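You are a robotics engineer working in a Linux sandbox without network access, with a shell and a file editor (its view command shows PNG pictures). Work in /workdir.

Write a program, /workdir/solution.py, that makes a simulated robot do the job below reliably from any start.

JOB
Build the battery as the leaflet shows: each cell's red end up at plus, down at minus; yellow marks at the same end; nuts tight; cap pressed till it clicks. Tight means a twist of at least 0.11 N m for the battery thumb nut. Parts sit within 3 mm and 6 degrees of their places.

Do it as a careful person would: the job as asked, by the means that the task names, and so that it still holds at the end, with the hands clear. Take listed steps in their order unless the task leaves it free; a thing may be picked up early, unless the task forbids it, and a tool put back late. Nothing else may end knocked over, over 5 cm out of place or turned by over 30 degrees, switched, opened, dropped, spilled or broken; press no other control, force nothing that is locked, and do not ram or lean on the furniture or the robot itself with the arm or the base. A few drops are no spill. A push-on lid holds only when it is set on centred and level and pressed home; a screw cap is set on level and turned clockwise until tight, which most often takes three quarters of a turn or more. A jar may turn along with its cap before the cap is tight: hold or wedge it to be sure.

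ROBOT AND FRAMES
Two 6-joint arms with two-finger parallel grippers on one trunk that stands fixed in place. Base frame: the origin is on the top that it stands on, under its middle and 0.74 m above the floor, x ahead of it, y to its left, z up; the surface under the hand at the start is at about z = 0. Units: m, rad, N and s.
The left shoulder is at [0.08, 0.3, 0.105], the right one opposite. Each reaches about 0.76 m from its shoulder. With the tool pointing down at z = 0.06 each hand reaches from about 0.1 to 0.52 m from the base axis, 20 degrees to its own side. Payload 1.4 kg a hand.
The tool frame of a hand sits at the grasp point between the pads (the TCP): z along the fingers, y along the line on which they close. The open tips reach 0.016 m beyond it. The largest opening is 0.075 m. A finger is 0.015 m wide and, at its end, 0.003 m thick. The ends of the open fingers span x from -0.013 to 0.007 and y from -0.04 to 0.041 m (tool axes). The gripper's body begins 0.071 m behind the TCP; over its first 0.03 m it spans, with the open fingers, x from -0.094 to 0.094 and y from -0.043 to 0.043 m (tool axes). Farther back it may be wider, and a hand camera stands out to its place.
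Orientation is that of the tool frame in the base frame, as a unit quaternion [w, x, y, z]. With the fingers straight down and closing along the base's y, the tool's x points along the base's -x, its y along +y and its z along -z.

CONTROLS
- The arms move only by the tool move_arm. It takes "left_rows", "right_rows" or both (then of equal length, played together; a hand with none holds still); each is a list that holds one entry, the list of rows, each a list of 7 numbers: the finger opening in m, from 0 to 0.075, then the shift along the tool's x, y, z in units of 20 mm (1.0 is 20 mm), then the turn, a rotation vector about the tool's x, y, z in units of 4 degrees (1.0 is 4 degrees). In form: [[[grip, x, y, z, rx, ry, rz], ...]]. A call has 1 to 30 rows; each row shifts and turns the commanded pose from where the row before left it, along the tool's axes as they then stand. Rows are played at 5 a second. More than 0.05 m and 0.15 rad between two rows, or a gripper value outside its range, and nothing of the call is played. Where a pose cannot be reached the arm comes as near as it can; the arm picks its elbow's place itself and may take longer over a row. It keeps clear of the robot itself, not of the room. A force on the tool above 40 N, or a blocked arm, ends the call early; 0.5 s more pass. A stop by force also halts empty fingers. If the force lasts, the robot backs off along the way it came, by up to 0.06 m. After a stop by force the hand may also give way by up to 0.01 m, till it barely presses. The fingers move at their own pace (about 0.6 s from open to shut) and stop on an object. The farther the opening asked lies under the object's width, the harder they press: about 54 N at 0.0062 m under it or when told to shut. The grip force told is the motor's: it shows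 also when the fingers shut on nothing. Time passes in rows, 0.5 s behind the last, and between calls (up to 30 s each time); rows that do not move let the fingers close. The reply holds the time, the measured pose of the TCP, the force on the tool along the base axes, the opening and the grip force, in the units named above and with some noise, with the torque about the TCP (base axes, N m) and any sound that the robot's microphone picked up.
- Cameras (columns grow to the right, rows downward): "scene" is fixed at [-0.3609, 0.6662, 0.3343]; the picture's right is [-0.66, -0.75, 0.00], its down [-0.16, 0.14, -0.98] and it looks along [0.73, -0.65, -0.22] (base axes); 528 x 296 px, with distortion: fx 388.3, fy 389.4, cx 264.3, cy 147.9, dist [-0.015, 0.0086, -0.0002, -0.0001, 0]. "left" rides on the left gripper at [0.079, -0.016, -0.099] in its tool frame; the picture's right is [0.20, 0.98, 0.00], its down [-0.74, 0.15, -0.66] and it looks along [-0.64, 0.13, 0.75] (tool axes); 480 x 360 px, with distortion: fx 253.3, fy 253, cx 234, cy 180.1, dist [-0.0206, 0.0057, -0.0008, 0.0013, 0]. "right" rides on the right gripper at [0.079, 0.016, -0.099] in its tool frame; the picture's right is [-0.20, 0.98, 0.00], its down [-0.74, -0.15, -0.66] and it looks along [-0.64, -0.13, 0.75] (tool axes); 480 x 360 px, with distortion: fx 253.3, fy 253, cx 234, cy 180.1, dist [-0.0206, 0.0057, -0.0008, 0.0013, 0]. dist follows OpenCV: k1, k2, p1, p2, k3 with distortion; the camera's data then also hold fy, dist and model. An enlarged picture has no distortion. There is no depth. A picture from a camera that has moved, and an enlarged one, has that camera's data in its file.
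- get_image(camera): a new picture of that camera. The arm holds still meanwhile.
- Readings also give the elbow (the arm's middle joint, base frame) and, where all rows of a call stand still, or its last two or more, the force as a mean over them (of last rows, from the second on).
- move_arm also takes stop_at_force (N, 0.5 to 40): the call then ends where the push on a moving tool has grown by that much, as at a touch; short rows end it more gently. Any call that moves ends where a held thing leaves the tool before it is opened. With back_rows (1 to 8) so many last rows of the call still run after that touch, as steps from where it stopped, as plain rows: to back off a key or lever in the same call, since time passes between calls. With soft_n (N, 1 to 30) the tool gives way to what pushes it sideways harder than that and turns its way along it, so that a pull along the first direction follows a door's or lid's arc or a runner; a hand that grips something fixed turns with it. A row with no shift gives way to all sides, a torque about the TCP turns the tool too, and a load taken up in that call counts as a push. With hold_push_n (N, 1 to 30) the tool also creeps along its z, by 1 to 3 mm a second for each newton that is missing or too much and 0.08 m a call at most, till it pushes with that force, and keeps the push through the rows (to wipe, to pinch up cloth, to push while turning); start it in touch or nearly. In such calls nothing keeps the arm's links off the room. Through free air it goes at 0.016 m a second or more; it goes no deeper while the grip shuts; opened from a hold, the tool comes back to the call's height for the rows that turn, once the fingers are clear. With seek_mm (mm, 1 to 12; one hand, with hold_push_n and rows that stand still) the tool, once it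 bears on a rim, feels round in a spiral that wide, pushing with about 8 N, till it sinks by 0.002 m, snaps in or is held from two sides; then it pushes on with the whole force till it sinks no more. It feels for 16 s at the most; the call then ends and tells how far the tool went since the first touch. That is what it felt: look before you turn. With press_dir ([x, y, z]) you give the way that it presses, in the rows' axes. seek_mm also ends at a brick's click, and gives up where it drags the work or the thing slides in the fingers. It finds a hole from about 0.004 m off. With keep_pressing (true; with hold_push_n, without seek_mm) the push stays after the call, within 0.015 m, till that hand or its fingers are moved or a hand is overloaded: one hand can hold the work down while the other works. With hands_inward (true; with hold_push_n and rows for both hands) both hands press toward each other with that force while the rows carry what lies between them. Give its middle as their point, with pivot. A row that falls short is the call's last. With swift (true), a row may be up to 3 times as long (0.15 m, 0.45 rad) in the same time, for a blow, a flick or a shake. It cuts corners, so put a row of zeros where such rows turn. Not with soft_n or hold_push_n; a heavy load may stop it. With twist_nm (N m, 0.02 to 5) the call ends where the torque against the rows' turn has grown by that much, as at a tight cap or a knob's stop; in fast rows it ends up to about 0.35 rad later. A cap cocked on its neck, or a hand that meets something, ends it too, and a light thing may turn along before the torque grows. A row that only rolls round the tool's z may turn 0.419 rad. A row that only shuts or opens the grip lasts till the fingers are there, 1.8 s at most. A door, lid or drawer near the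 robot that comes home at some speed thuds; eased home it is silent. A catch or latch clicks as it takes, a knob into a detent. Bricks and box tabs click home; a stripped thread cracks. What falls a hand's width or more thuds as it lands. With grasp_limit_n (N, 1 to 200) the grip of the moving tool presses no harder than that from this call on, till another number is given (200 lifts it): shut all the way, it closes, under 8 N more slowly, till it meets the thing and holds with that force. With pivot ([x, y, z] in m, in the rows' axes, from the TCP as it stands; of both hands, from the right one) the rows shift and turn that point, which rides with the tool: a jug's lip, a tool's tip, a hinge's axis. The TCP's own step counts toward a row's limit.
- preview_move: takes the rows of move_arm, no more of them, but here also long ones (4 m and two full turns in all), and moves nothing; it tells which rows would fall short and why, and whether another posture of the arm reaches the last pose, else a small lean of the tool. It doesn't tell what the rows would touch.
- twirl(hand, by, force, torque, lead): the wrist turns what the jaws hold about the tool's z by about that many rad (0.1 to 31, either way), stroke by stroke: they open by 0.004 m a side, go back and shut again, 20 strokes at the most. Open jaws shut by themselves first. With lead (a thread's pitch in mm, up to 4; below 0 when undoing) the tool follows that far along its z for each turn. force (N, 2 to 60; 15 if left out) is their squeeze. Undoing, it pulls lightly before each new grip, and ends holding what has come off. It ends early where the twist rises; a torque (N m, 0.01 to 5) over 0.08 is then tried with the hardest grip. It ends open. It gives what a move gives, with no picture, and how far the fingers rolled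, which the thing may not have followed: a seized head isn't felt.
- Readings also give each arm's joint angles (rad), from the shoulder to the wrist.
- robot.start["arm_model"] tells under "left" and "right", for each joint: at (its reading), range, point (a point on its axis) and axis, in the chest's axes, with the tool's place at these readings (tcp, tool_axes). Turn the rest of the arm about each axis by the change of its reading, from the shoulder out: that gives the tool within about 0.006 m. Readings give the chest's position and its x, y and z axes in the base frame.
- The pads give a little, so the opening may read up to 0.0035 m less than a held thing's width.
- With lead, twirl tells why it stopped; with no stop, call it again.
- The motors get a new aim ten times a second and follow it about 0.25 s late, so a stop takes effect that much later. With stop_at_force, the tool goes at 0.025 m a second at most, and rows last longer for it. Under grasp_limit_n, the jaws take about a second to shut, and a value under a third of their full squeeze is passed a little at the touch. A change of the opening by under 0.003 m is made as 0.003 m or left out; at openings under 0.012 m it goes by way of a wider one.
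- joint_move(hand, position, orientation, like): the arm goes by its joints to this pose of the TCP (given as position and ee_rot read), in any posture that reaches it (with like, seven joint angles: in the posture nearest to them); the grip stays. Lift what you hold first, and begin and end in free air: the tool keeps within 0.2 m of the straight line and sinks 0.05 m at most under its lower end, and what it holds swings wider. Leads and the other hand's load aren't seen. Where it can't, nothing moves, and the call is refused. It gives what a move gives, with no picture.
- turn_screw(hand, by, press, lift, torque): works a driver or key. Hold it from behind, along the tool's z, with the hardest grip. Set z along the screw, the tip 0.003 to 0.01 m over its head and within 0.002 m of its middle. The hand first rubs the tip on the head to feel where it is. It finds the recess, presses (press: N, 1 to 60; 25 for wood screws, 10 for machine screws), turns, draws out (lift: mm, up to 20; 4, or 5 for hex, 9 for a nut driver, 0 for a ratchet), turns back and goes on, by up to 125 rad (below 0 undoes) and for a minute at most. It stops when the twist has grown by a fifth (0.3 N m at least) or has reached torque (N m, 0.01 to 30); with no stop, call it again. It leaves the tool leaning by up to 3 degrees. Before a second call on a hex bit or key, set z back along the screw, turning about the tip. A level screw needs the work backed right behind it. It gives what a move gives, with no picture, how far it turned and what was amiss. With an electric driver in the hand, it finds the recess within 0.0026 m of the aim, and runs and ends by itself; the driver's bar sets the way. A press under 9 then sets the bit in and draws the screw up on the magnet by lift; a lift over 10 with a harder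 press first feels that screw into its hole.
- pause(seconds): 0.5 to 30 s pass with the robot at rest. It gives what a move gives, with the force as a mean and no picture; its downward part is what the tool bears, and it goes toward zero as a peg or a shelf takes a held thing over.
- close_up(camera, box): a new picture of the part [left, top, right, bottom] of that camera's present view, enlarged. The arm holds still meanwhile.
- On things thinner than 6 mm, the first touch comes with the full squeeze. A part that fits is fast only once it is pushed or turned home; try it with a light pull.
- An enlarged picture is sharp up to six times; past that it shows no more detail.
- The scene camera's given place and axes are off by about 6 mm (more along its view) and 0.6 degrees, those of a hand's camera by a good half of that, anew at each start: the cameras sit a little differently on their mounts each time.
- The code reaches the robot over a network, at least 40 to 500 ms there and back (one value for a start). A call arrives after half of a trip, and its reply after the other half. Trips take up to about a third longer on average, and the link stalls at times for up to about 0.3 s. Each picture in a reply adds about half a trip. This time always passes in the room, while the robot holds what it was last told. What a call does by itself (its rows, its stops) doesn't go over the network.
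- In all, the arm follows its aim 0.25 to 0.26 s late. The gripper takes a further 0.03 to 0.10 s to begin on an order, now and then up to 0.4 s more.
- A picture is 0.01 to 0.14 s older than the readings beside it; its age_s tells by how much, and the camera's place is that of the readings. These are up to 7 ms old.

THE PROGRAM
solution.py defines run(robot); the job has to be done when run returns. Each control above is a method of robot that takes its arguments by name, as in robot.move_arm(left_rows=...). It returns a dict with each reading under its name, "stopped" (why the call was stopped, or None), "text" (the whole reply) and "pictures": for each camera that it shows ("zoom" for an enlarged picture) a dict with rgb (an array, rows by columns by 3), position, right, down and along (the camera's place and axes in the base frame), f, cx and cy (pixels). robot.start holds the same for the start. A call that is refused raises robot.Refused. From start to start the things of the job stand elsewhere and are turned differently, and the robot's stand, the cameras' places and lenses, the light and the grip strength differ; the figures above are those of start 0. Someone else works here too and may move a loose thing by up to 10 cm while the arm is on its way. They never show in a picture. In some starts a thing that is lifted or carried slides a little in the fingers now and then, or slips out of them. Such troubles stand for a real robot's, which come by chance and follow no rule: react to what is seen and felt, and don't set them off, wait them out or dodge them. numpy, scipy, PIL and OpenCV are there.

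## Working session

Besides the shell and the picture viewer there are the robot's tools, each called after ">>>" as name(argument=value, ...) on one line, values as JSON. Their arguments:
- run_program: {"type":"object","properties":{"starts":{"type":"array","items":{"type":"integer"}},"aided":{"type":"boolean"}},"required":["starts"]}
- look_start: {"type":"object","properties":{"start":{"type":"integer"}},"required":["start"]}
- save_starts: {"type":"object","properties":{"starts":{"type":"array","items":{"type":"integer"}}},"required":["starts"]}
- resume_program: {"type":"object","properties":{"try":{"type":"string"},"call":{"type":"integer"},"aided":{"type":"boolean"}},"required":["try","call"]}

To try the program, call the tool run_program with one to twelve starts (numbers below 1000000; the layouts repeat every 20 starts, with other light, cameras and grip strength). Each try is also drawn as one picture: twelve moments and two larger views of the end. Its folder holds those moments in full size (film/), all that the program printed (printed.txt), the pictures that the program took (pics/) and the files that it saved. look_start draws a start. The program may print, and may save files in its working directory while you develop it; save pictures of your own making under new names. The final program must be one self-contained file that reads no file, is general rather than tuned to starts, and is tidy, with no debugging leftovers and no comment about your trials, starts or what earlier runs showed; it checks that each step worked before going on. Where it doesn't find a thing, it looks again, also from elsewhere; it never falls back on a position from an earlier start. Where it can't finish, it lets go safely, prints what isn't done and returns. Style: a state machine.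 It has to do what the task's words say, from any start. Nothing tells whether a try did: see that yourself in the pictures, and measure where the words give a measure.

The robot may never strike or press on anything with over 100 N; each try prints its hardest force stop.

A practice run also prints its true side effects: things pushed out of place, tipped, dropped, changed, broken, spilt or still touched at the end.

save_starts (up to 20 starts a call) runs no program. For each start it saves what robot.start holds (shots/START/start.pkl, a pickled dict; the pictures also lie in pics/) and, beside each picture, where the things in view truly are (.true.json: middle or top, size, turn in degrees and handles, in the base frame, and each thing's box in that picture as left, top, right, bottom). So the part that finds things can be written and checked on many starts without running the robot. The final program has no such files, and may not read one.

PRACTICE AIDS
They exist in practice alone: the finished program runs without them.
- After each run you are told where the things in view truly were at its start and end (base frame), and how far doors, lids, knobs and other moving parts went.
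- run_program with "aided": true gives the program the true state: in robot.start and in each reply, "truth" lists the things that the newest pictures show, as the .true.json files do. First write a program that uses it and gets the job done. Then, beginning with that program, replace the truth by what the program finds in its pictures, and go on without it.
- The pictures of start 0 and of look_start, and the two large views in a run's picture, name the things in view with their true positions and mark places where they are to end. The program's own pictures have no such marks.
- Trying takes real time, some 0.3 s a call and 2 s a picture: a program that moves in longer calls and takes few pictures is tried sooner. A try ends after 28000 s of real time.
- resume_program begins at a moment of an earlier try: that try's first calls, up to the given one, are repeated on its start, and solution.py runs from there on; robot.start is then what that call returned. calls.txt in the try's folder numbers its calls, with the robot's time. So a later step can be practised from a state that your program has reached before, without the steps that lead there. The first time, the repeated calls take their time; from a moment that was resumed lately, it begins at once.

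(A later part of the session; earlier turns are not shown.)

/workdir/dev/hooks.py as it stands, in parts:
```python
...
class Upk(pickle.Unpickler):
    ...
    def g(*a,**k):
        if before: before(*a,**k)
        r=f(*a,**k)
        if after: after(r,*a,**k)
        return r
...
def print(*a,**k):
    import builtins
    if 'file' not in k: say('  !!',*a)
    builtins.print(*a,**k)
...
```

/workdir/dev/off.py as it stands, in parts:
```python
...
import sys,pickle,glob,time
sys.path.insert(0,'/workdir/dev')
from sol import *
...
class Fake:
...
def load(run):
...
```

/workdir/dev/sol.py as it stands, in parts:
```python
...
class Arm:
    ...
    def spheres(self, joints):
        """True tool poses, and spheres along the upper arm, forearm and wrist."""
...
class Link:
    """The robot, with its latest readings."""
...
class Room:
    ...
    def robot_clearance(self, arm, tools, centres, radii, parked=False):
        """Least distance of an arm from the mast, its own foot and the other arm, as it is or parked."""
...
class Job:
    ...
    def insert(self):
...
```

>>> run_program(starts=[0])

```text
start 0: the program ran to its end; ended at 63 s after 423 calls; force stops 0; side effects: none; picture: runs/015_start0/film.png
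truly, at the start (base frame, m): round cell middle [0.218, 0.432, 0.039], turned 145.0 degrees; round cell middle [0.281, 0.441, 0.039], turned -111.0 degrees; round cell middle [0.256, 0.359, 0.039], turned -85.0 degrees; round cell middle [0.316, 0.364, 0.039], turned -85.0 degrees; round cell middle [0.275, 0.324, 0.039], turned 21.0 degrees; round cell middle [0.369, 0.241, 0.035], turned -107.0 degrees; link bar middle [0.122, -0.119, 0.005], turned -138.0 degrees; link bar middle [0.183, -0.02, 0.005], turned -99.0 degrees; top holder middle [0.272, -0.08, 0.011], turned -90.0 degrees; terminal block middle [0.322, -0.178, 0.015], turned -90.0 degrees; battery cover middle [0.362, -0.08, 0.009], turned -90.0 degrees; battery thumb nut middle [0.38, -0.178, 0.01], turned -90.0 degrees; battery thumb nut middle [0.38, -0.226, 0.01], turned -90.0 degrees; dust cap middle [0.216, -0.063, 0.011], turned 70.0 degrees; cell tray middle [0.278, 0.361, 0.01], turned -85.0 degrees; battery kit tray middle [0.304, -0.13, 0.005], turned -90.0 degrees
truly, at the end (base frame, m): cell cradle middle [0.316, 0.117, 0.048], turned -63.0 degrees; round cell middle [0.218, 0.432, 0.039], turned 145.0 degrees; round cell middle [0.281, 0.441, 0.039], turned -111.0 degrees; round cell middle [0.256, 0.359, 0.039], turned -85.0 degrees; round cell middle [0.316, 0.364, 0.039], turned -85.0 degrees; round cell middle [0.275, 0.324, 0.039], turned 21.0 degrees; round cell middle [0.369, 0.241, 0.035], turned -107.0 degrees; link bar middle [0.122, -0.119, 0.005], turned -138.0 degrees; link bar middle [0.183, -0.02, 0.005], turned -99.0 degrees; top holder middle [0.272, -0.08, 0.011], turned -90.0 degrees; terminal block middle [0.322, -0.178, 0.015], turned -90.0 degrees; battery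 cover middle [0.362, -0.08, 0.009], turned -90.0 degrees; battery thumb nut middle [0.38, -0.178, 0.01], turned -90.0 degrees; battery thumb nut middle [0.38, -0.226, 0.01], turned -90.0 degrees; dust cap middle [0.216, -0.063, 0.011], turned 70.0 degrees; battery kit tray middle [0.304, -0.13, 0.005], turned -90.0 degrees
```

```bash
cd /workdir && cat runs/015_start0/dev.txt
```

```text
left hand would fall short: row 4 (row 4: the arm would meet the robot's body; short by 0.006 m and 0.035 rad; no clear posture reaches the last pose from here; it does with the tool turned by [0.209, 0.157, 0.0] rad about the base axes)
every row is in reach
every row is in reach
every row is in reach
every row is in reach
left hand would fall short: row 4 (row 4: the arm would meet the robot's body; short by 0.066 m and 0.332 rad; no clear posture reaches the last pose from here)
```

```bash
cd /workdir && cat > tmp/k1.py <<'E'
import sys; sys.path.insert(0,'/workdir/dev')
from off import *
import re,collections
out,qo=pickle.load(open('/workdir/runs/015_start0/out.pkl','rb'))
link=Link(Fake(pickle.load(open('/workdir/shots/0/start.pkl','rb')))); room=Room(link.arms); a=link.arms[0]
print(collections.Counter(re.sub(r'[\d.]+','',o[2].split(';')[0])[:90] for o in out).most_common(6))
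bad=np.array(['row 4:' in o[2] or 'rows' in o[2] and '4' in o[2].split('(')[0] for o in out]); Q=np.array([o[1] for o in out])
tools,c,r=a.spheres(Q); g=room.robot_clearance(a,tools,c,r,parked=True)
print(bad.sum(),[(round(t,3),int((bad&(g>t)).sum()),int((~bad&(g<=t)).sum())) for t in (0,.005,.01,.02,.03,.04,.05)])
for k in np.flatnonzero(bad&(g>0.005)): print(tools[k,:3,3].round(2),'x',tools[k,:3,0].round(1),'z',tools[k,:3,2].round(1),round(g[k],3),out[k][2][35:115].replace('the arm would ',''))
print('ok but close'); 
for k in np.argsort(np.where(bad,9,g))[:12]: print(tools[k,:3,3].round(2),'x',tools[k,:3,0].round(1),round(g[k],3))
E
python3 tmp/k1.py | cut -c1-170 | head -60
```

```text
[('every row is in reach', 230), ("left hand would fall short: row  (row : the arm would meet the robot's body", 138), ("left hand would fall short: row ,  (row : the arm
146 [(0, 76, 62), (0.005, 68, 69), (0.01, 54, 76), (0.02, 30, 87), (0.03, 14, 105), (0.04, 3, 131), (0.05, 1, 161)]
[0.07 0.17 0.04] x [1.  0.2 0. ] z [ 0.  0. -1.] 0.029 row 4: meet the robot's body; short by 0.044 m and 0.384 rad; no c
[0.13 0.35 0.07] x [-0.4  0.9  0. ] z [-0. -0. -1.] 0.006 row 4: meet the robot's body; short by 0.054 m and 0.052 rad; no c
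[0.1  0.22 0.08] x [0.9 0.4 0. ] z [ 0.  0. -1.] 0.018 row 4: meet the robot's body; short by 0.031 m and 0.279 rad; no c
[0.09 0.43 0.06] x [ 0.4 -0.9  0. ] z [-0. -0. -1.] 0.049 row 4: meet the robot's body; short by 0.022 m and 0.175 rad; no c
[0.16 0.27 0.05] x [-0.5 -0.9  0. ] z [-0.  0. -1.] 0.016 row 4: meet the robot's body; short by 0.027 m and 0.227 rad; no c
[0.08 0.15 0.04] x [0.8 0.6 0. ] z [ 0.  0. -1.] 0.006 row 4: meet the robot's body; short by 0.009 m and 0.07 rad; no cl
[0.05 0.2  0.07] x [-0.4  0.9  0. ] z [ 0.  0. -1.] 0.028 row 4: meet the robot's body; short by 0.005 m and 0.0 rad; no cle
[0.14 0.39 0.07] x [ 0.7 -0.7  0. ] z [-0. -0. -1.] 0.034 row 4: meet the robot's body; short by 0.008 m and 0.087 rad; no c
[0.14 0.29 0.07] x [-0.6  0.8 -0.1] z [ 0.2  0.1 -1. ] 0.008 row 4: meet the robot's body; short by 0.049 m and 0.052 rad; no c
[0.02 0.38 0.07] x [ 0.9  0.3 -0.1] z [-0.  -0.3 -1. ] 0.011 row 4: meet the robot's body; short by 0.071 m and 0.82 rad; no cl
[0.12 0.4  0.03] x [-1.  -0.1 -0.2] z [ 0.2 -0.  -1. ] 0.013 row 4: meet the robot's body; short by 0.026 m and 0.07 rad; no cl
[-0.    0.39  0.05] x [ 1.   0.2 -0.1] z [-0.1  0.1 -1. ] 0.018 row 4: meet the robot's body; short by 0.056 m and 0.559 rad; no c
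[0.03 0.39 0.07] x [ 1.  -0.2  0. ] z [ 0. -0. -1.] 0.019 row 4: meet the robot's body; short by 0.043 m and 0.471 rad; no c
[0.09 0.19 0.05] x [-0.1  1.   0. ] z [ 0.  0. -1.] 0.032 row 4: meet the robot's body; short by 0.035 m and 0.087 rad; no c
[0.01 0.38 0.07] x [1.  0.3 0. ] z [ 0. -0. -1.] 0.019 row 4: meet the robot's body; short by 0.057 m and 0.681 rad; no c
[0.07 0.16 0.07] x [-1.  -0.1  0. ] z [-0.  0. -1.] 0.054 row 4: meet the robot's body; short by 0.003 m and 0.017 rad; no c
[0.06 0.44 0.03] x [0.8 0.4 0.5] z [ 0.6 -0.2 -0.8] 0.038 row 4: meet the robot's body; short by 0.05 m and 0.593 rad; no cl
[0.12 0.42 0.08] x [ 1.   0.2 -0. ] z [ 0. -0. -1.] 0.034 row 4: meet the robot's body; short by 0.027 m and 0.297 rad; no c
[ 0.21 -0.12  0.06] x [0.4 0.9 0. ] z [ 0.  0. -1.] 0.005 row 4: meet the other arm; short by 0.033 m and 0.122 rad; no clea
[ 0.08 -0.18  0.04] x [-1.  -0.1  0. ] z [-0.  0. -1.] 0.016 row 4: meet the other arm; short by 0.052 m and 0.14 rad; no clear
[0.15 0.27 0.06] x [0.3 0.9 0. ] z [-0.  0. -1.] 0.005 row 4: meet the robot's body; short by 0.042 m and 0.175 rad; no c
[0.13 0.43 0.05] x [-0.9 -0.4 -0.2] z [ 0.1  0.4 -0.9] 0.008 row 4: meet the robot's body; short by 0.096 m and 0.367 rad; no c
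[0.05 0.39 0.05] x [ 0.3 -0.9 -0.2] z [-0.1  0.1 -1. ] 0.012 row 4: meet the robot's body; short by 0.033 m and 0.244 rad; no c
[0.12 0.29 0.1 ] x [-0.9  0.5  0. ] z [-0.  0. -1.] 0.007 row 4: meet the robot's body; short by 0.031 m and 0.052 rad; no c
[0.   0.41 0.04] x [ 0.3 -1.   0. ] z [-0. -0. -1.] 0.031 row 4: meet the robot's body; short by 0.078 m and 0.436 rad; no c
[0.17 0.27 0.04] x [-0.2 -1.   0. ] z [-0. -0. -1.] 0.011 row 4: meet the robot's body; short by 0.03 m and 0.279 rad; no cl
[0.14 0.23 0.06] x [-0.4  0.9  0. ] z [-0.  0. -1.] 0.027 row 4: meet the robot's body; short by 0.031 m and 0.035 rad; no c
[0.01 0.18 0.04] x [-1.  -0.1 -0. ] z [-0.  0. -1.] 0.014 row 4: meet the robot's body; short by 0.053 m and 0.192 rad; no c
[0.08 0.39 0.04] x [ 0.3 -0.7  0.7] z [ 0.6 -0.4 -0.7] 0.01 row 4: meet the robot's body; short by 0.05 m and 0.646 rad; no cl
[0.11 0.23 0.09] x [-1.  0.  0.] z [-0.  0. -1.] 0.018 row 4: meet the robot's body; short by 0.018 m and 0.07 rad; no cl
[0.07 0.21 0.06] x [0.9 0.3 0. ] z [ 0.  0. -1.] 0.009 row 4: meet the robot's body; short by 0.037 m and 0.314 rad; no c
[0.07 0.15 0.08] x [ 0.9  0.2 -0.5] z [-0.3 -0.5 -0.8] 0.033 row 4: meet the robot's body; short by 0.021 m and 0.192 rad; no c
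[ 0.14 -0.17  0.03] x [ 1.  -0.2 -0. ] z [-0.  0. -1.] 0.022 row 4: meet the robot's body; short by 0.004 m and 0.017 rad; no c
[0.03 0.17 0.07] x [0.5 0.8 0. ] z [ 0.  0. -1.] 0.014 row 4: meet the robot's body; short by 0.01 m and 0.052 rad; no cl
[0.02 0.21 0.04] x [-0.1  1.   0. ] z [ 0.  0. -1.] 0.012 row 4: meet the robot's body; short by 0.053 m and 0.105 rad; no c
[0.09 0.19 0.06] x [-1.  -0.1  0. ] z [-0.  0. -1.] 0.026 row 4: meet the robot's body; short by 0.02 m and 0.087 rad; no cl
[0.   0.18 0.03] x [-1.  -0.1 -0. ] z [ 0.  0. -1.] 0.014 row 4: meet the robot's body; short by 0.05 m and 0.175 rad; no cl
[0.08 0.38 0.07] x [-1.  -0.1 -0.1] z [ 0.2 -0.3 -0.9] 0.007 row 4: meet the robot's body; short by 0.047 m and 0.175 rad; no c
[0.2  0.3  0.05] x [-0.9  0.5  0. ] z [-0.  0. -1.] 0.05 row 4: meet the robot's body; short by 0.01 m and 0.017 rad; no cl
[0.12 0.37 0.1 ] x [-0.9 -0.4  0. ] z [-0. -0. -1.] 0.03 row 4: meet the robot's body; short by 0.008 m and 0.035 rad; no c
[0.15 0.37 0.1 ] x [-0.2  1.  -0. ] z [-0. -0. -1.] 0.036 row 4: meet the robot's body; short by 0.018 m and 0.035 rad; no c
[0.04 0.41 0.05] x [0.9 0.3 0. ] z [ 0. -0. -1.] 0.007 row 4: meet the robot's body; short by 0.063 m and 0.733 rad; no c
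[0.11 0.17 0.03] x [0.6 0.8 0. ] z [ 0.  0. -1.] 0.028 row 4: meet the robot's body; short by 0.022 m and 0.122 rad; no c
[0.17 0.26 0.04] x [ 0.2  1.  -0.2] z [ 0.1 -0.2 -1. ] 0.009 row 4: meet the robot's body; short by 0.037 m and 0.122 rad; no c
[0.14 0.24 0.07] x [-0.7  0.7 -0.2] z [-0.1 -0.4 -0.9] 0.026 row 4: meet the robot's body; short by 0.03 m and 0.052 rad; no cl
[0.08 0.37 0.1 ] x [-0.8 -0.6  0. ] z [-0. -0. -1.] 0.012 row 4: meet the robot's body; short by 0.034 m and 0.192 rad; no c
[0.15 0.28 0.09] x [0. 1. 0.] z [-0.  0. -1.] 0.02 row 4: meet the robot's body; short by 0.032 m and 0.105 rad; no c
[0.12 0.23 0.08] x [1.  0.1 0. ] z [ 0.   0.1 -1. ] 0.017 row 4: meet the robot's body; short by 0.031 m and 0.349 rad; no c
[0.06 0.4  0.09] x [ 0.9 -0.4  0. ] z [ 0. -0. -1.] 0.025 row 4: meet the robot's body; short by 0.038 m and 0.419 rad; no c
[0.18 0.27 0.06] x [ 0.7  0.7 -0. ] z [-0. -0. -1.] 0.015 row 4: meet the robot's body; short by 0.025 m and 0.157 rad; no c
[0.14 0.39 0.03] x [ 0.5 -0.9  0. ] z [-0. -0. -1.] 0.023 row 4: meet the robot's body; short by 0.014 m and 0.14 rad; no cl
[0.13 0.21 0.04] x [-0.2  0.8  0.6] z [ 0.1  0.6 -0.8] 0.028 row 4: meet the robot's body; short by 0.024 m and 0.105 rad; no c
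[ 0.08 -0.17  0.03] x [-1.  -0.1  0. ] z [-0. -0. -1.] 0.026 row 4: meet the robot's body; short by 0.03 m and 0.07 rad; no cle
[0.01 0.22 0.1 ] x [ 1.  -0.1  0. ] z [ 0.  0. -1.] 0.034 row 4: meet the robot's body; short by 0.017 m and 0.192 rad; no c
[ 0.18 -0.14  0.03] x [0.1 1.  0. ] z [ 0.  0. -1.] 0.011 row 4: meet the other arm; short by 0.064 m and 0.157 rad; no clea
[-0.    0.19  0.07] x [ 0.5 -0.9 -0. ] z [-0.  0. -1.] 0.029 row 4: meet the robot's body; short by 0.022 m and 0.279 rad; no c
[0.03 0.2  0.06] x [-0.7  0.7  0. ] z [ 0.  0. -1.] 0.019 row 4: meet the robot's body; short by 0.029 m and 0.017 rad; no c
[0.18 0.21 0.09] x [0.8 0.5 0.3] z [ 0.5 -0.4 -0.7] 0.019 row 4: meet the robot's body; short by 0.021 m and 0.209 rad; no c
```

```bash
cd /workdir && ls && wc -l src/* dev/*.py && cat build.sh && cat dev/hooks.py && cat dev/res.sh dev/show.sh
```

```text
__pycache__
build.sh
dev
pics
runs
shots
solution.py
src
start0
tmp
   108 src/s1_geom.py
   270 src/s2_shapes.py
   324 src/s3_vision.py
   285 src/s4_arm.py
   405 src/s5_room.py
   166 src/s6_plan.py
    65 src/s7_hands.py
   187 src/s8_job.py
    90 dev/base.py
    22 dev/e1.py
    28 dev/e2.py
    34 dev/e3.py
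    14 dev/e4.py
    35 dev/e5.py
    21 dev/e6.py
    15 dev/e7.py
    81 dev/fit.py
    78 dev/hooks.py
    58 dev/off.py
  1810 dev/sol.py
    12 dev/tr.py
    17 dev/vw.py
     8 dev/x1.py
    19 dev/x2.py
  4152 total
#!/bin/bash
# build.sh            -> tidy solution ; build.sh extra.py ... -> with dev hooks and extras
cd /workdir
cat src/s*.py > dev/sol.py
if [ $# -eq 0 ]; then cp dev/sol.py solution.py; else cat dev/sol.py dev/hooks.py "$@" > solution.py; fi
python3 -m py_compile solution.py


# ---- dev only
import pickle, time, os, sys, traceback, functools
np.set_printoptions(precision=4,suppress=True,linewidth=200)
LOGF=open('dev.txt','w'); T0=time.time(); REC=[None]
def say(*a): print(*a,file=LOGF,flush=True)
def r1(v,s=MM,d=1): return np.round(np.asarray(v)/s,d).tolist()
class Rec:
    def __init__(s,robot,n0=0): s.r=robot; s.log=[('start',{},robot.start)]; s.start=robot.start; s.Refused=robot.Refused; s.truth=None; s.n=n0; s.views=[]; REC[0]=s
    def __getattr__(s,n):
        if n.startswith('__'): raise AttributeError(n)
        def f(**k):
            s.n+=1
            try: r=getattr(s.r,n)(**k)
            except s.Refused as e:
                s.log.append((n,k,{'refused':str(e)})); say('  REFUSED',s.n,e); raise
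            s.log.append((n,k,r)); s.truth=r.get('truth',s.truth)
            opts={a:b for a,b in k.items() if not a.endswith('_rows') and a not in('camera','box')}
            extra={a:b for a,b in r.items() if b and not a.startswith(('left','right','chest')) and a not in('t','pictures','truth','text')}
            if extra or (opts and list(opts)!=['stop_at_force']): say('   #%d'%s.n,n,opts,str(extra)[:330])
            return r
        return f
    def save(s): pickle.dump(s.log,open('log.pkl','wb'))
KINDS={k.name:k for k in globals().copy().values() if isinstance(k,Kind)}
class Pk(pickle.Pickler):
    def persistent_id(s,o):
        if isinstance(o,Kind): return ('kind',o.name)
        if isinstance(o,Rec): return ('rec',)
        if isinstance(o,View): return ('none',)
        if isinstance(o,type) and globals().get(o.__name__) is o: return ('class',o.__name__)
class Upk(pickle.Unpickler):
    def persistent_load(s,p): return KINDS[p[1]] if p[0]=='kind' else REC[0] if p[0]=='rec' else globals()[p[1]] if p[0]=='class' else None
def dump(o,f):
    with open(f,'wb') as h: Pk(h,protocol=4).dump(o)
def wrap(cls,name,before=None,after=None):
    f=getattr(cls,name)
    @functools.wraps(f)
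    def g(*a,**k):
        if before: before(*a,**k)
        r=f(*a,**k)
        if after: after(r,*a,**k)
        return r
    setattr(cls,name,g)
def print(*a,**k):
    import builtins
    if 'file' not in k: say('  !!',*a)
    builtins.print(*a,**k)
def _state(name):
    def before(job):
        rec=REC[0]
        say('%s #%d t%.0f r%.0f'%(name,rec.n,job.link.reading['t'],time.time()-T0),job.step.name if 0<len(job.built)<=len(STEPS) and name in('choose_part',) else '')
        if name not in('survey',):
            os.makedirs('ck',exist_ok=True); rd=job.link.reading; job.link.reading=None; gr=job.eyes.green; job.eyes.green=(gr*100).astype(np.int8); tr=job.__dict__.pop('state',None)
            dump((job,name),'ck/%d.pkl'%rec.n); job.link.reading=rd; job.eyes.green=gr
            if tr: job.state=tr
    wrap(Job,name,before)
FITS=[]
wrap(Fit,'__init__',after=lambda r,f,*a,**k: FITS.append(f) or (len(FITS)>20 and FITS.pop(0)))
def _refit(r,eyes,view,things,pivot,*sp):
    f=FITS[-1]; say('   #%d refit %s %s s%.2f n%d'%(REC[0].n,things[0].kind.name,r,f.support,f.count),r1(f.step[:3]),r1(f.step[3:6],DEG),'wide' if len(FITS)>1 and FITS[-2].things is things else '')
    REC[0].views.append((REC[0].n,things[0].kind.name,view.tool.copy(),view.pose.copy(),view.arm.gap,[(t.kind.name,t.pose.copy(),t in things) for t in eyes.room.things]))
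wrap(Eyes,'refit',after=_refit)
wrap(Planner,'plan',after=lambda w,p,t,g: say('   plan',t.kind.name,' '.join('%s%.0f(%.0f,%.0f)'%(x.arm.side[0],180-lean(x.tool)/DEG,*x.place.pose[:2,3]*100) for x in w)))
wrap(Eyes,'search',after=lambda r,e,*a,**k: say('   stock',[(t.kind.name.split()[-1],*r1(t.middle),round(float(getattr(t,"merit",0)),2)) for t in e.room.things],'lacking',[k.name for k in e.lacking()]))
RESUME=None
def run(robot):
    for n in [n for n,f in vars(Job).items() if n in STATES]: _state(n)
    rec=Rec(robot,RESUME[1] if RESUME else 0)
    try:
        if RESUME:
            import io,base64,zlib
            job,name=Upk(io.BytesIO(zlib.decompress(base64.b64decode(RESUME[2])))).load(); job.link.reading=robot.start; job.eyes.wide_views=[]; job.eyes.green=job.eyes.green.astype(np.float32)/100
            job.run(getattr(job,RESUME[0] or name))
        else: job=Job(rec); job.run()
    except Exception: say(traceback.format_exc()); print('CRASH')
    finally: rec.save(); pickle.dump(rec.views,open('views.pkl','wb')); say('end #%d r%.0f'%(rec.n,time.time()-T0))
STATES='survey calibrate take_stock choose_part take carry insert recover tighten press check finish give_up find_cradle move_cradle release'.split()
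#!/bin/bash
# res.sh RUN CALL STATE [extra files] : build a solution that resumes from a checkpoint
cd /workdir; run=$1; call=$2; st=$3; shift 3
python3 -c "
import base64,zlib
print('RESUME=',repr(('$st' if '$st'!='-' else None,$call,base64.b64encode(zlib.compress(open('runs/$run/ck/$call.pkl','rb').read())).decode())))" > tmp/resume.py
./build.sh tmp/resume.py "$@"
#!/bin/bash
# show.sh RUN [pattern to drop]
grep -vE "${2:-glide}" /workdir/runs/$1/dev.txt | cut -c1-${3:-170} | awk '/^(take|carry|insert|choose|recover|release|check) ?/{printf "%s ", $1" "$2" "$5" "$6" "$7; next}{print}' | sed 's/  */ /g'
```

```bash
cd /workdir && cat src/s1_geom.py src/s2_shapes.py
```

```text
"""Builds the six-cell battery as its leaflet shows.

The hand cameras find the parts by fitting their shapes to the pictures, and the arms are
calibrated on the cradle.  A state machine then takes the leaflet's steps one by one: find the
part, take it (passing it between the hands where reach or its way up demands), set it in,
check the result.  Lengths are in metres, except in the tables of shapes, which use mm.
"""
import math

import cv2
import numpy as np
from scipy.sparse.csgraph import dijkstra
from scipy.spatial import ConvexHull
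from scipy.spatial.transform import Rotation

MM = 1e-3
DEG = math.pi / 180
EX, EY, EZ = np.eye(3)
RANDOM = np.random.default_rng(0)


class Setback(Exception):
    """A step did not go as planned; the state machine looks again and retries."""


# ---------------------------------------------------------------------------------------------
# Poses, as 4 x 4 matrices

def frame(place=(0, 0, 0), turn=(0, 0, 0)):
    """Pose from a place and a rotation vector, or many poses from arrays of them."""
    place, turn = np.broadcast_arrays(np.asarray(place, float), np.asarray(turn, float))
    pose = np.zeros(place.shape[:-1] + (4, 4))
    matrices = Rotation.from_rotvec(turn.reshape(-1, 3).copy()).as_matrix()
    pose[..., :3, :3] = matrices.reshape(place.shape + (3,))
    pose[..., :3, 3] = place
    pose[..., 3, 3] = 1
    return pose


def frame_of_axes(x, y, z, place):
    pose = frame(place)
    left, _, right = np.linalg.svd(np.column_stack([x, y, z]))
    pose[:3, :3] = left @ right
    return pose


def spin(angles, axis=EZ):
    return frame(turn=np.multiply.outer(angles, axis))


def inverse(pose):
    return np.linalg.inv(pose)


def apply(pose, points):
    """Points of a frame in its parent's axes; a stack of poses gives a stack of results."""
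    points = np.asarray(points, float)
    if points.ndim == 1:
        return pose[..., :3, :3] @ points + pose[..., :3, 3]
    return points @ np.swapaxes(pose[..., :3, :3], -1, -2) + pose[..., None, :3, 3]


def turn_of(pose):
    return Rotation.from_matrix(pose[..., :3, :3]).as_rotvec()


def change(start, end):
    """Shift and turn that lead from one pose to another, in the first one's axes."""
    step = inverse(start) @ end
    return np.r_[step[:3, 3], turn_of(step)]


def nudged(pose, step):
    return pose @ frame(step[:3], step[3:6])


def shifted(pose, offset):
    """The pose moved along the base axes."""
    return frame(offset) @ pose


def length(vectors):
    return np.linalg.norm(vectors, axis=-1)


def unit(vectors):
    return vectors / (length(vectors)[..., None] + 1e-12)


def heading(pose):
    return math.atan2(pose[1, 0], pose[0, 0])


def lean(pose):
    """Angle between a pose's z and the vertical."""
    return math.acos(np.clip(pose[2, 2], -1, 1))


def around(point, radius):
    """The point and six others at a distance from it."""
    return point + radius * np.r_[np.zeros((1, 3)), np.eye(3), -np.eye(3)]


def spread(shift_mm, turn_deg):
    """Standard deviations of a pose along and about its own axes."""
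    return np.r_[np.ones(3) * shift_mm * MM, np.ones(3) * turn_deg * DEG]


# ---------------------------------------------------------------------------------------------
# Shapes of the things and of the hand

COLOURS = {
    'table': (74, 113, 96), 'beige': (140, 133, 115), 'red': (198, 66, 60), 'green': (70, 118, 70),
    'orange': (208, 112, 56), 'copper': (128, 76, 42), 'yellow': (205, 165, 54), 'board': (54, 88, 60),
    'blue': (60, 100, 186), 'navy': (25, 45, 90), 'white': (230, 231, 232), 'paper': (200, 196, 184),
    'steel': (165, 166, 165), 'mirror': (108, 108, 95), 'grey': (126, 131, 137), 'shade': (90, 94, 99),
    'slate': (82, 84, 88), 'rod': (76, 88, 80), 'finger': (56, 56, 56), 'dark': (38, 38, 39)}
COLOUR_INDEX = {name: index for index, name in enumerate(COLOURS)}


class Solid:
    """Upright prism over a rounded rectangle; a very thin one is a mark on a face."""

    def __init__(self, colour, size, radius, z, at=(0, 0), fillet=0.0, edges=True):
        self.colour = COLOUR_INDEX[colour]
        self.half = np.r_[size, z[1] - z[0]] * MM / 2
        self.centre = np.r_[at, (z[0] + z[1]) / 2] * MM
        self.radius, self.fillet, self.edges = radius * MM, fillet * MM, edges
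        self.is_mark = z[1] - z[0] < 0.2
        self.reach = length(self.half)
        angles = np.linspace(0, 2 * math.pi, 32 if radius else 4, endpoint=False)
        normals = np.c_[np.cos(angles), np.sin(angles), 0 * angles]
        offsets = np.abs(normals[:, :2]) @ (self.half[:2] - self.radius) + self.radius
        self.normals = np.r_[normals, [EZ, -EZ]]
        self.offsets = np.r_[offsets, self.half[2], self.half[2]] + self.normals @ self.centre
        self.rim, self.outward = self.outline(int(np.clip(1.2 * sum(size), 20, 120)))

    def outline(self, count):
        """Evenly spaced points round the prism at mid height, with their outward normals."""
        quarter = np.linspace(0, math.pi / 2, 13)
        angles = np.concatenate([quarter + k * math.pi / 2 for k in range(4)] + [[2 * math.pi]])
        signs = np.repeat([[1, 1], [-1, 1], [-1, -1], [1, -1], [1, 1]], [13, 13, 13, 13, 1], axis=0)
        path = signs * (self.half[:2] - self.radius) + self.radius * np.c_[np.cos(angles), np.sin(angles)]
        run = np.r_[0, np.cumsum(length(np.diff(path, axis=0)) + 1e-9)]
        stations = (np.arange(count) + 0.5) / count * run[-1]
        x, y, angle = (np.interp(stations, run, values) for values in (*path.T, angles))
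        return np.c_[x, y, 0 * x] + self.centre, np.c_[np.cos(angle), np.sin(angle), 0 * x]

    def distance(self, points):
        """Signed distance of points from the surface."""
        over = np.abs(points - self.centre) - self.half
        flat = over[..., :2] + self.radius
        side = length(np.maximum(flat, 0)) + np.minimum(flat.max(-1), 0) - self.radius
        return (np.hypot(np.maximum(side, 0), np.maximum(over[..., 2], 0))
                + np.minimum(np.maximum(side, over[..., 2]), 0))

    def skin(self, pitch):
        """Points on the faces, with their normals."""
        steps = [((np.arange(n) + 0.5) / n * 2 - 1) * half for half in self.half
                 for n in [max(1, round(2 * half / pitch))]]
        rim, outward = self.outline(max(8, int(4 * self.half[:2].sum() / pitch)))
        grid = np.array([(x, y, 0) for x in steps[0] for y in steps[1]]) + self.centre
        grid = grid[self.distance(grid) < 0]
        points, normals = [grid + self.half[2] * EZ], [np.tile(EZ, (len(grid), 1))]
        if not self.is_mark:
            points += [grid - self.half[2] * EZ] + [rim + z * EZ for z in steps[2]]
            normals += [-normals[0]] + [outward] * len(steps[2])
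        return np.vstack(points), np.vstack(normals)

    def contour(self, eye):
        """Points on the edges as seen from the eye, and directions leading out across them."""
        facing = (self.outward * (eye - self.rim)).sum(1)
        along = np.cross(EZ, self.outward)
        points, across = [], []
        for up in (1,) if self.is_mark else (1, -1):
            cap_seen = up * (eye[2] - self.centre[2]) > self.half[2]
            loop = self.rim + up * self.half[2] * EZ
            corner = self.outward + up * EZ
            out = unit(np.cross(along, loop - eye))
            out *= np.sign((out * corner).sum(1))[:, None]
            keep = (facing > 0) != cap_seen
            if self.is_mark:
                keep = np.full(len(loop), cap_seen)
                out *= np.sign((out * self.outward).sum(1))[:, None]
            points.append((loop + self.fillet * (out - corner))[keep])
            across.append(out[keep])
        if not self.is_mark:
            count = int(np.clip(self.half[2] / MM, 2, 30))
            heights = ((np.arange(count) + 0.5) / count * 2 - 1) * (self.half[2] - self.fillet)
            bearing = math.atan2(*(eye - self.centre)[1::-1])
            for hand in (1, -1):
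                out = EX
                for _ in range(3):
                    out = np.array([math.cos(bearing + hand * math.pi / 2),
                                    math.sin(bearing + hand * math.pi / 2), 0])
                    pivot = self.centre + np.sign(out) * (self.half - self.radius) + self.radius * out
                    bearing = math.atan2(*(eye - pivot)[1::-1])
                points.append(pivot + np.outer(heights, EZ))
                across.append(np.tile(out, (count, 1)))
        return np.vstack(points), np.vstack(across)


class Hull:
    """Convex body that only hides what lies behind it."""

    def __init__(self, corners, margin):
        planes = ConvexHull(corners).equations
        self.normals, self.offsets = planes[:, :3], margin - planes[:, 3]
        self.centre = corners.mean(0)
        self.reach = length(corners - self.centre).max() + 2 * margin
        self.colour = COLOUR_INDEX['finger']


def disc(colour, diameter, z, at=(0, 0), **options):
    return Solid(colour, (diameter, diameter), diameter / 2, z, at, **options)


def layer(z, number=1):
    return z, z + 0.02 * number


class Kind:
    """A sort of thing: its solids, the coloured spots that give it away and how it can lie."""

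    def __init__(self, name, solids, anchors, symmetry=1, lies=()):
        self.name, self.solids, self.symmetry = name, solids, symmetry
        self.bulk = [solid for solid in solids if not solid.is_mark]
        self.low = np.min([solid.centre - solid.half for solid in self.bulk], axis=0)
        self.high = np.max([solid.centre + solid.half for solid in self.bulk], axis=0)
        self.middle = (self.low + self.high) / 2
        self.radius = length(self.high - self.middle)
        self.corners = np.stack(np.meshgrid(*np.c_[self.low, self.high]), -1).reshape(-1, 3)
        self.anchors = [(COLOUR_INDEX[colour], np.array(place) * MM, area * MM * MM)
                        for colour, place, area in anchors]
        pitch = length(self.high - self.low) / 28
        rows = []
        for solid in solids:
            step = solid.half[:2].min() / 6 if solid.is_mark else pitch
            points, normals = solid.skin(step)
            bare = np.all([other.distance(points + 1e-5 * normals) > 0 for other in solids], axis=0)
            rows.append(np.c_[points, normals, np.tile((solid.colour, step ** 2), (len(points), 1))][bare])
        rows = np.vstack(rows)
        self.patches = []
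        for colour in np.unique(rows[:, 6]):
            own = rows[rows[:, 6] == colour]
            weight = own[:, 7].sum() ** 0.3
            own = own[RANDOM.permutation(len(own))[:120]]
            self.patches.append((int(colour), own[:, :3], own[:, 3:6], weight))
        self.hull = np.vstack([points for solid in self.bulk for points in (
            solid.skin(max(pitch * 1.5, 7 * MM))[0], *(solid.rim[::3] + up * solid.half[2] * EZ for up in (1, -1)))])
        self.rests = [self.resting(frame(turn=np.array(turn) * DEG)) for turn in ((0, 0, 0), *lies)]

    def alike(self, pose, like):
        """The pose turned, as the thing's symmetry allows, to be nearest to another one."""
        angle = heading(inverse(pose) @ like)
        if self.symmetry:
            angle = round(angle * self.symmetry / (2 * math.pi)) * 2 * math.pi / self.symmetry
        return pose @ spin(angle)

    def resting(self, turn):
        """The turned thing with its middle over the origin and its lowest point at z = 0."""
        middle = apply(turn, self.middle)
        return shifted(turn, (-middle[0], -middle[1], -apply(turn, self.hull)[:, 2].min()))


ROD_X, ROD_TOP, CRADLE_TOP = 52, 96, 32
POCKETS = [(0, 12.5), (0, -12.5), (-25, 12.5), (-25, -12.5), (25, 12.5), (25, -12.5)]


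def is_plus(pocket):
    """The red rings, as the leaflet has them with the yellow end towards +x."""
    return (pocket[0] == 0) == (pocket[1] > 0)


CRADLE = Kind('cradle', [
    Solid('slate', (81.8, 58), 5, (3, CRADLE_TOP), fillet=0.6), Solid('slate', (124, 58), 8, (0, 3), fillet=0.3),
    disc('yellow', 14, (3, 19.6), (ROD_X, 0), fillet=0.4), disc('slate', 14, (3, 19.6), (-ROD_X, 0)),
    *[disc('rod', 4, (19.6, 84.4), (x, 0)) for x in (ROD_X, -ROD_X)],
    *[disc('white', 4.05, (84.4, 95), (x, 0)) for x in (ROD_X, -ROD_X)],
    *[disc('white', 2.4, (95, ROD_TOP), (x, 0), edges=False) for x in (ROD_X, -ROD_X)],
    *[disc('red' if is_plus(at) else 'white', 25.2, layer(CRADLE_TOP), at) for at in POCKETS],
    *[disc('dark', 21.6, layer(CRADLE_TOP, 2), at, edges=False) for at in POCKETS]],
    anchors=[('red', (0, 12.5, CRADLE_TOP), 120), ('yellow', (ROD_X, 0, 14), 250)])
CELL = Kind('cell', [
    disc('green', 21.05, (0, 58), fillet=0.2), disc('red', 21.05, (58, 70), fillet=0.6),
    disc('steel', 8, layer(70), edges=False)],
    anchors=[('red', (0, 0, 66), 400)], symmetry=0,
    lies=[(0, 90, 0), (180, 0, 0)])
HOLDER = Kind('top holder', [
    Solid('grey', (124, 58), 8.2, (0, 14), fillet=0.6),
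    *[disc('yellow', 10, layer(14), (47, y)) for y in (17, -17)],
    *[disc('dark', 4.6, layer(14), (x, 0)) for x in (ROD_X, -ROD_X)],
    *[Solid('shade', (39.4, 12.4), 0, layer(14), (-12.5, y)) for y in (12.5, -12.5)],
    Solid('shade', (17.4, 43.4), 0, layer(14), (22, 0))],
    anchors=[('yellow', (47, 17, 14), 78)])
BAR = Kind('link bar', [
    Solid('orange', (26, 11), 1, (2, 10), fillet=1), Solid('copper', (38, 11), 0.5, (0, 2), fillet=0.4)],
    anchors=[('orange', (0, 0, 6), 380)], symmetry=2, lies=[(90, 0, 0), (180, 0, 0)])
BLOCK = Kind('terminal block', [
    Solid('yellow', (8, 16), 1.2, (10, 22), fillet=0.6), Solid('board', (16, 42), 0.8, (0, 10), fillet=0.6),
    *[disc('steel', 5.4, layer(10), (0, y), edges=False) for y in (15, -15)]],
    anchors=[('yellow', (0, 0, 17), 200)], symmetry=2, lies=[(0, 90, 0)])
COVER = Kind('cover', [
    Solid('blue', (124, 58), 8.2, (0, 10), fillet=0.8), Solid('dark', (10.4, 18.4), 0, layer(10), (22, 0)),
    *[disc('navy', 4.7, layer(10), (x, 0)) for x in (ROD_X, -ROD_X)]],
    anchors=[('blue', (0, 0, 8), 7000)])
NUT = Kind('thumb nut', [
    disc('mirror', 17, (0, 12), edges=False), disc('steel', 17.4, layer(12)), disc('dark', 3.8, layer(12, 2))],
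    anchors=[('steel', (0, 0, 11), 230), ('dark', (0, 0, 12), 11)], symmetry=0, lies=[(0, 90, 0)])
CAP = Kind('dust cap', [Solid('red', (14, 22), 2, (0, 13), fillet=1)],
           anchors=[('red', (0, 0, 6.5), 380)], symmetry=2, lies=[(0, 90, 0), (90, 0, 0)])
KIT_TRAY = Kind('kit tray', [
    Solid('beige', (260, 220), 10, (0, 4)),
    *[Solid('beige', (244, 3.5), 0, (4, 10), (0, y)) for y in (108.2, -108.2)],
    *[Solid('beige', (3.5, 204), 0, (4, 10), (x, 0)) for x in (128.2, -128.2)],
    *[disc('beige', 6, (4, 10), (x, y), edges=False) for x in (125, -125) for y in (105, -105)]],
    anchors=[], symmetry=2)
CELL_TRAY = Kind('cell tray', [Solid('beige', (190, 150), 10, (0, 10)),
                               Solid('beige', (150, 100), 10, (10, 20), edges=False)], anchors=[], symmetry=2)
LEAFLET = Kind('leaflet', [Solid('paper', (325, 420), 0, (-150, 0), (162.5, 0))], anchors=[])
WALL = Kind('wall', [Solid('paper', (300, 3000), 0, (0, 1500), (150, 0))], anchors=[])
LEAFLET_SLOPE, LEAFLET_DEPTH = 54.5 * DEG, 0.193
TRAY_FLOOR = 4 * MM


class Thing:
    def __init__(self, kind, pose):
        self.kind, self.pose = kind, pose

    @property
    def middle(self):
        return apply(self.pose, self.kind.middle)

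    def distance(self, points):
        local = apply(inverse(self.pose), points)
        return np.min([solid.distance(local) for solid in self.kind.bulk], axis=0)

    def overlaps(self, other):
        core = (self.kind.hull + self.kind.middle) / 2
        return other.distance(apply(self.pose, core)).min() < 0


# A finger by height: the tool's z, its back and front edge in x, and its thickness.
FINGER = np.array([(16, -6, 7, 3), (7, -13, 7, 4.6), (-13, -32, 7, 7), (-33, -55, 7, 13),
                   (-55, -100, 7, 21)]) * MM
TIP_Z = FINGER[0, 0]
FULL_GAP = 0.075


def hand_hulls(gap):
    """The fingers and the gripper's body, as they hide things from the hand's camera."""
    hulls = []
    for hand in (1, -1):
        levels = [[(x, hand * (gap / 2 + y), z) for x in (back, front) for y in (0, thickness)]
                  for z, back, front, thickness in FINGER]
        hulls += [Hull(np.vstack(levels[i:j]), 0.7 * MM) for i, j in ((0, 3), (2, 5))]
    body = [(x, y, z) for x in (-0.105, 0.008) for y in (-0.065, 0.065) for z in (-0.054, -0.095)]
    return hulls + [Hull(np.array(body), 2 * MM)]


def hand_spheres(gap):
    """Spheres (x, y, z, radius) that fill the hand and its camera."""
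    spheres = []
    for z in np.r_[14.5:0:-3.5, -2:-20:-5, -24:-55:-9] * MM:
        back, front, thickness = (np.interp(-z, -FINGER[:, 0], FINGER[:, k]) for k in (1, 2, 3))
        radius = thickness / 2
        for x in np.linspace(back + radius, front - radius, 2 + int((front - back) / (1.5 * thickness))):
            spheres += [(x, hand * (gap / 2 + radius), z, radius) for hand in (1, -1)]
    spheres += [(x, y, z, 0.011) for x in np.linspace(-0.096, -0.002, 7)
                for y in np.linspace(-0.038, 0.038, 6) for z in (-0.066, -0.088)]
    spheres += [(x, y, -0.111, 0.02) for x, y in ((0.082, 0.014), (0.082, -0.014), (0.045, 0), (0.01, 0))]
    return np.array(spheres)


HAND_BULK = np.array([(-0.002, 0, -0.005, 0.025), (-0.025, 0, -0.065, 0.062), (-0.075, 0, -0.075, 0.058),
                      (0.08, 0, -0.11, 0.035), (0.025, 0, -0.115, 0.03)])
```

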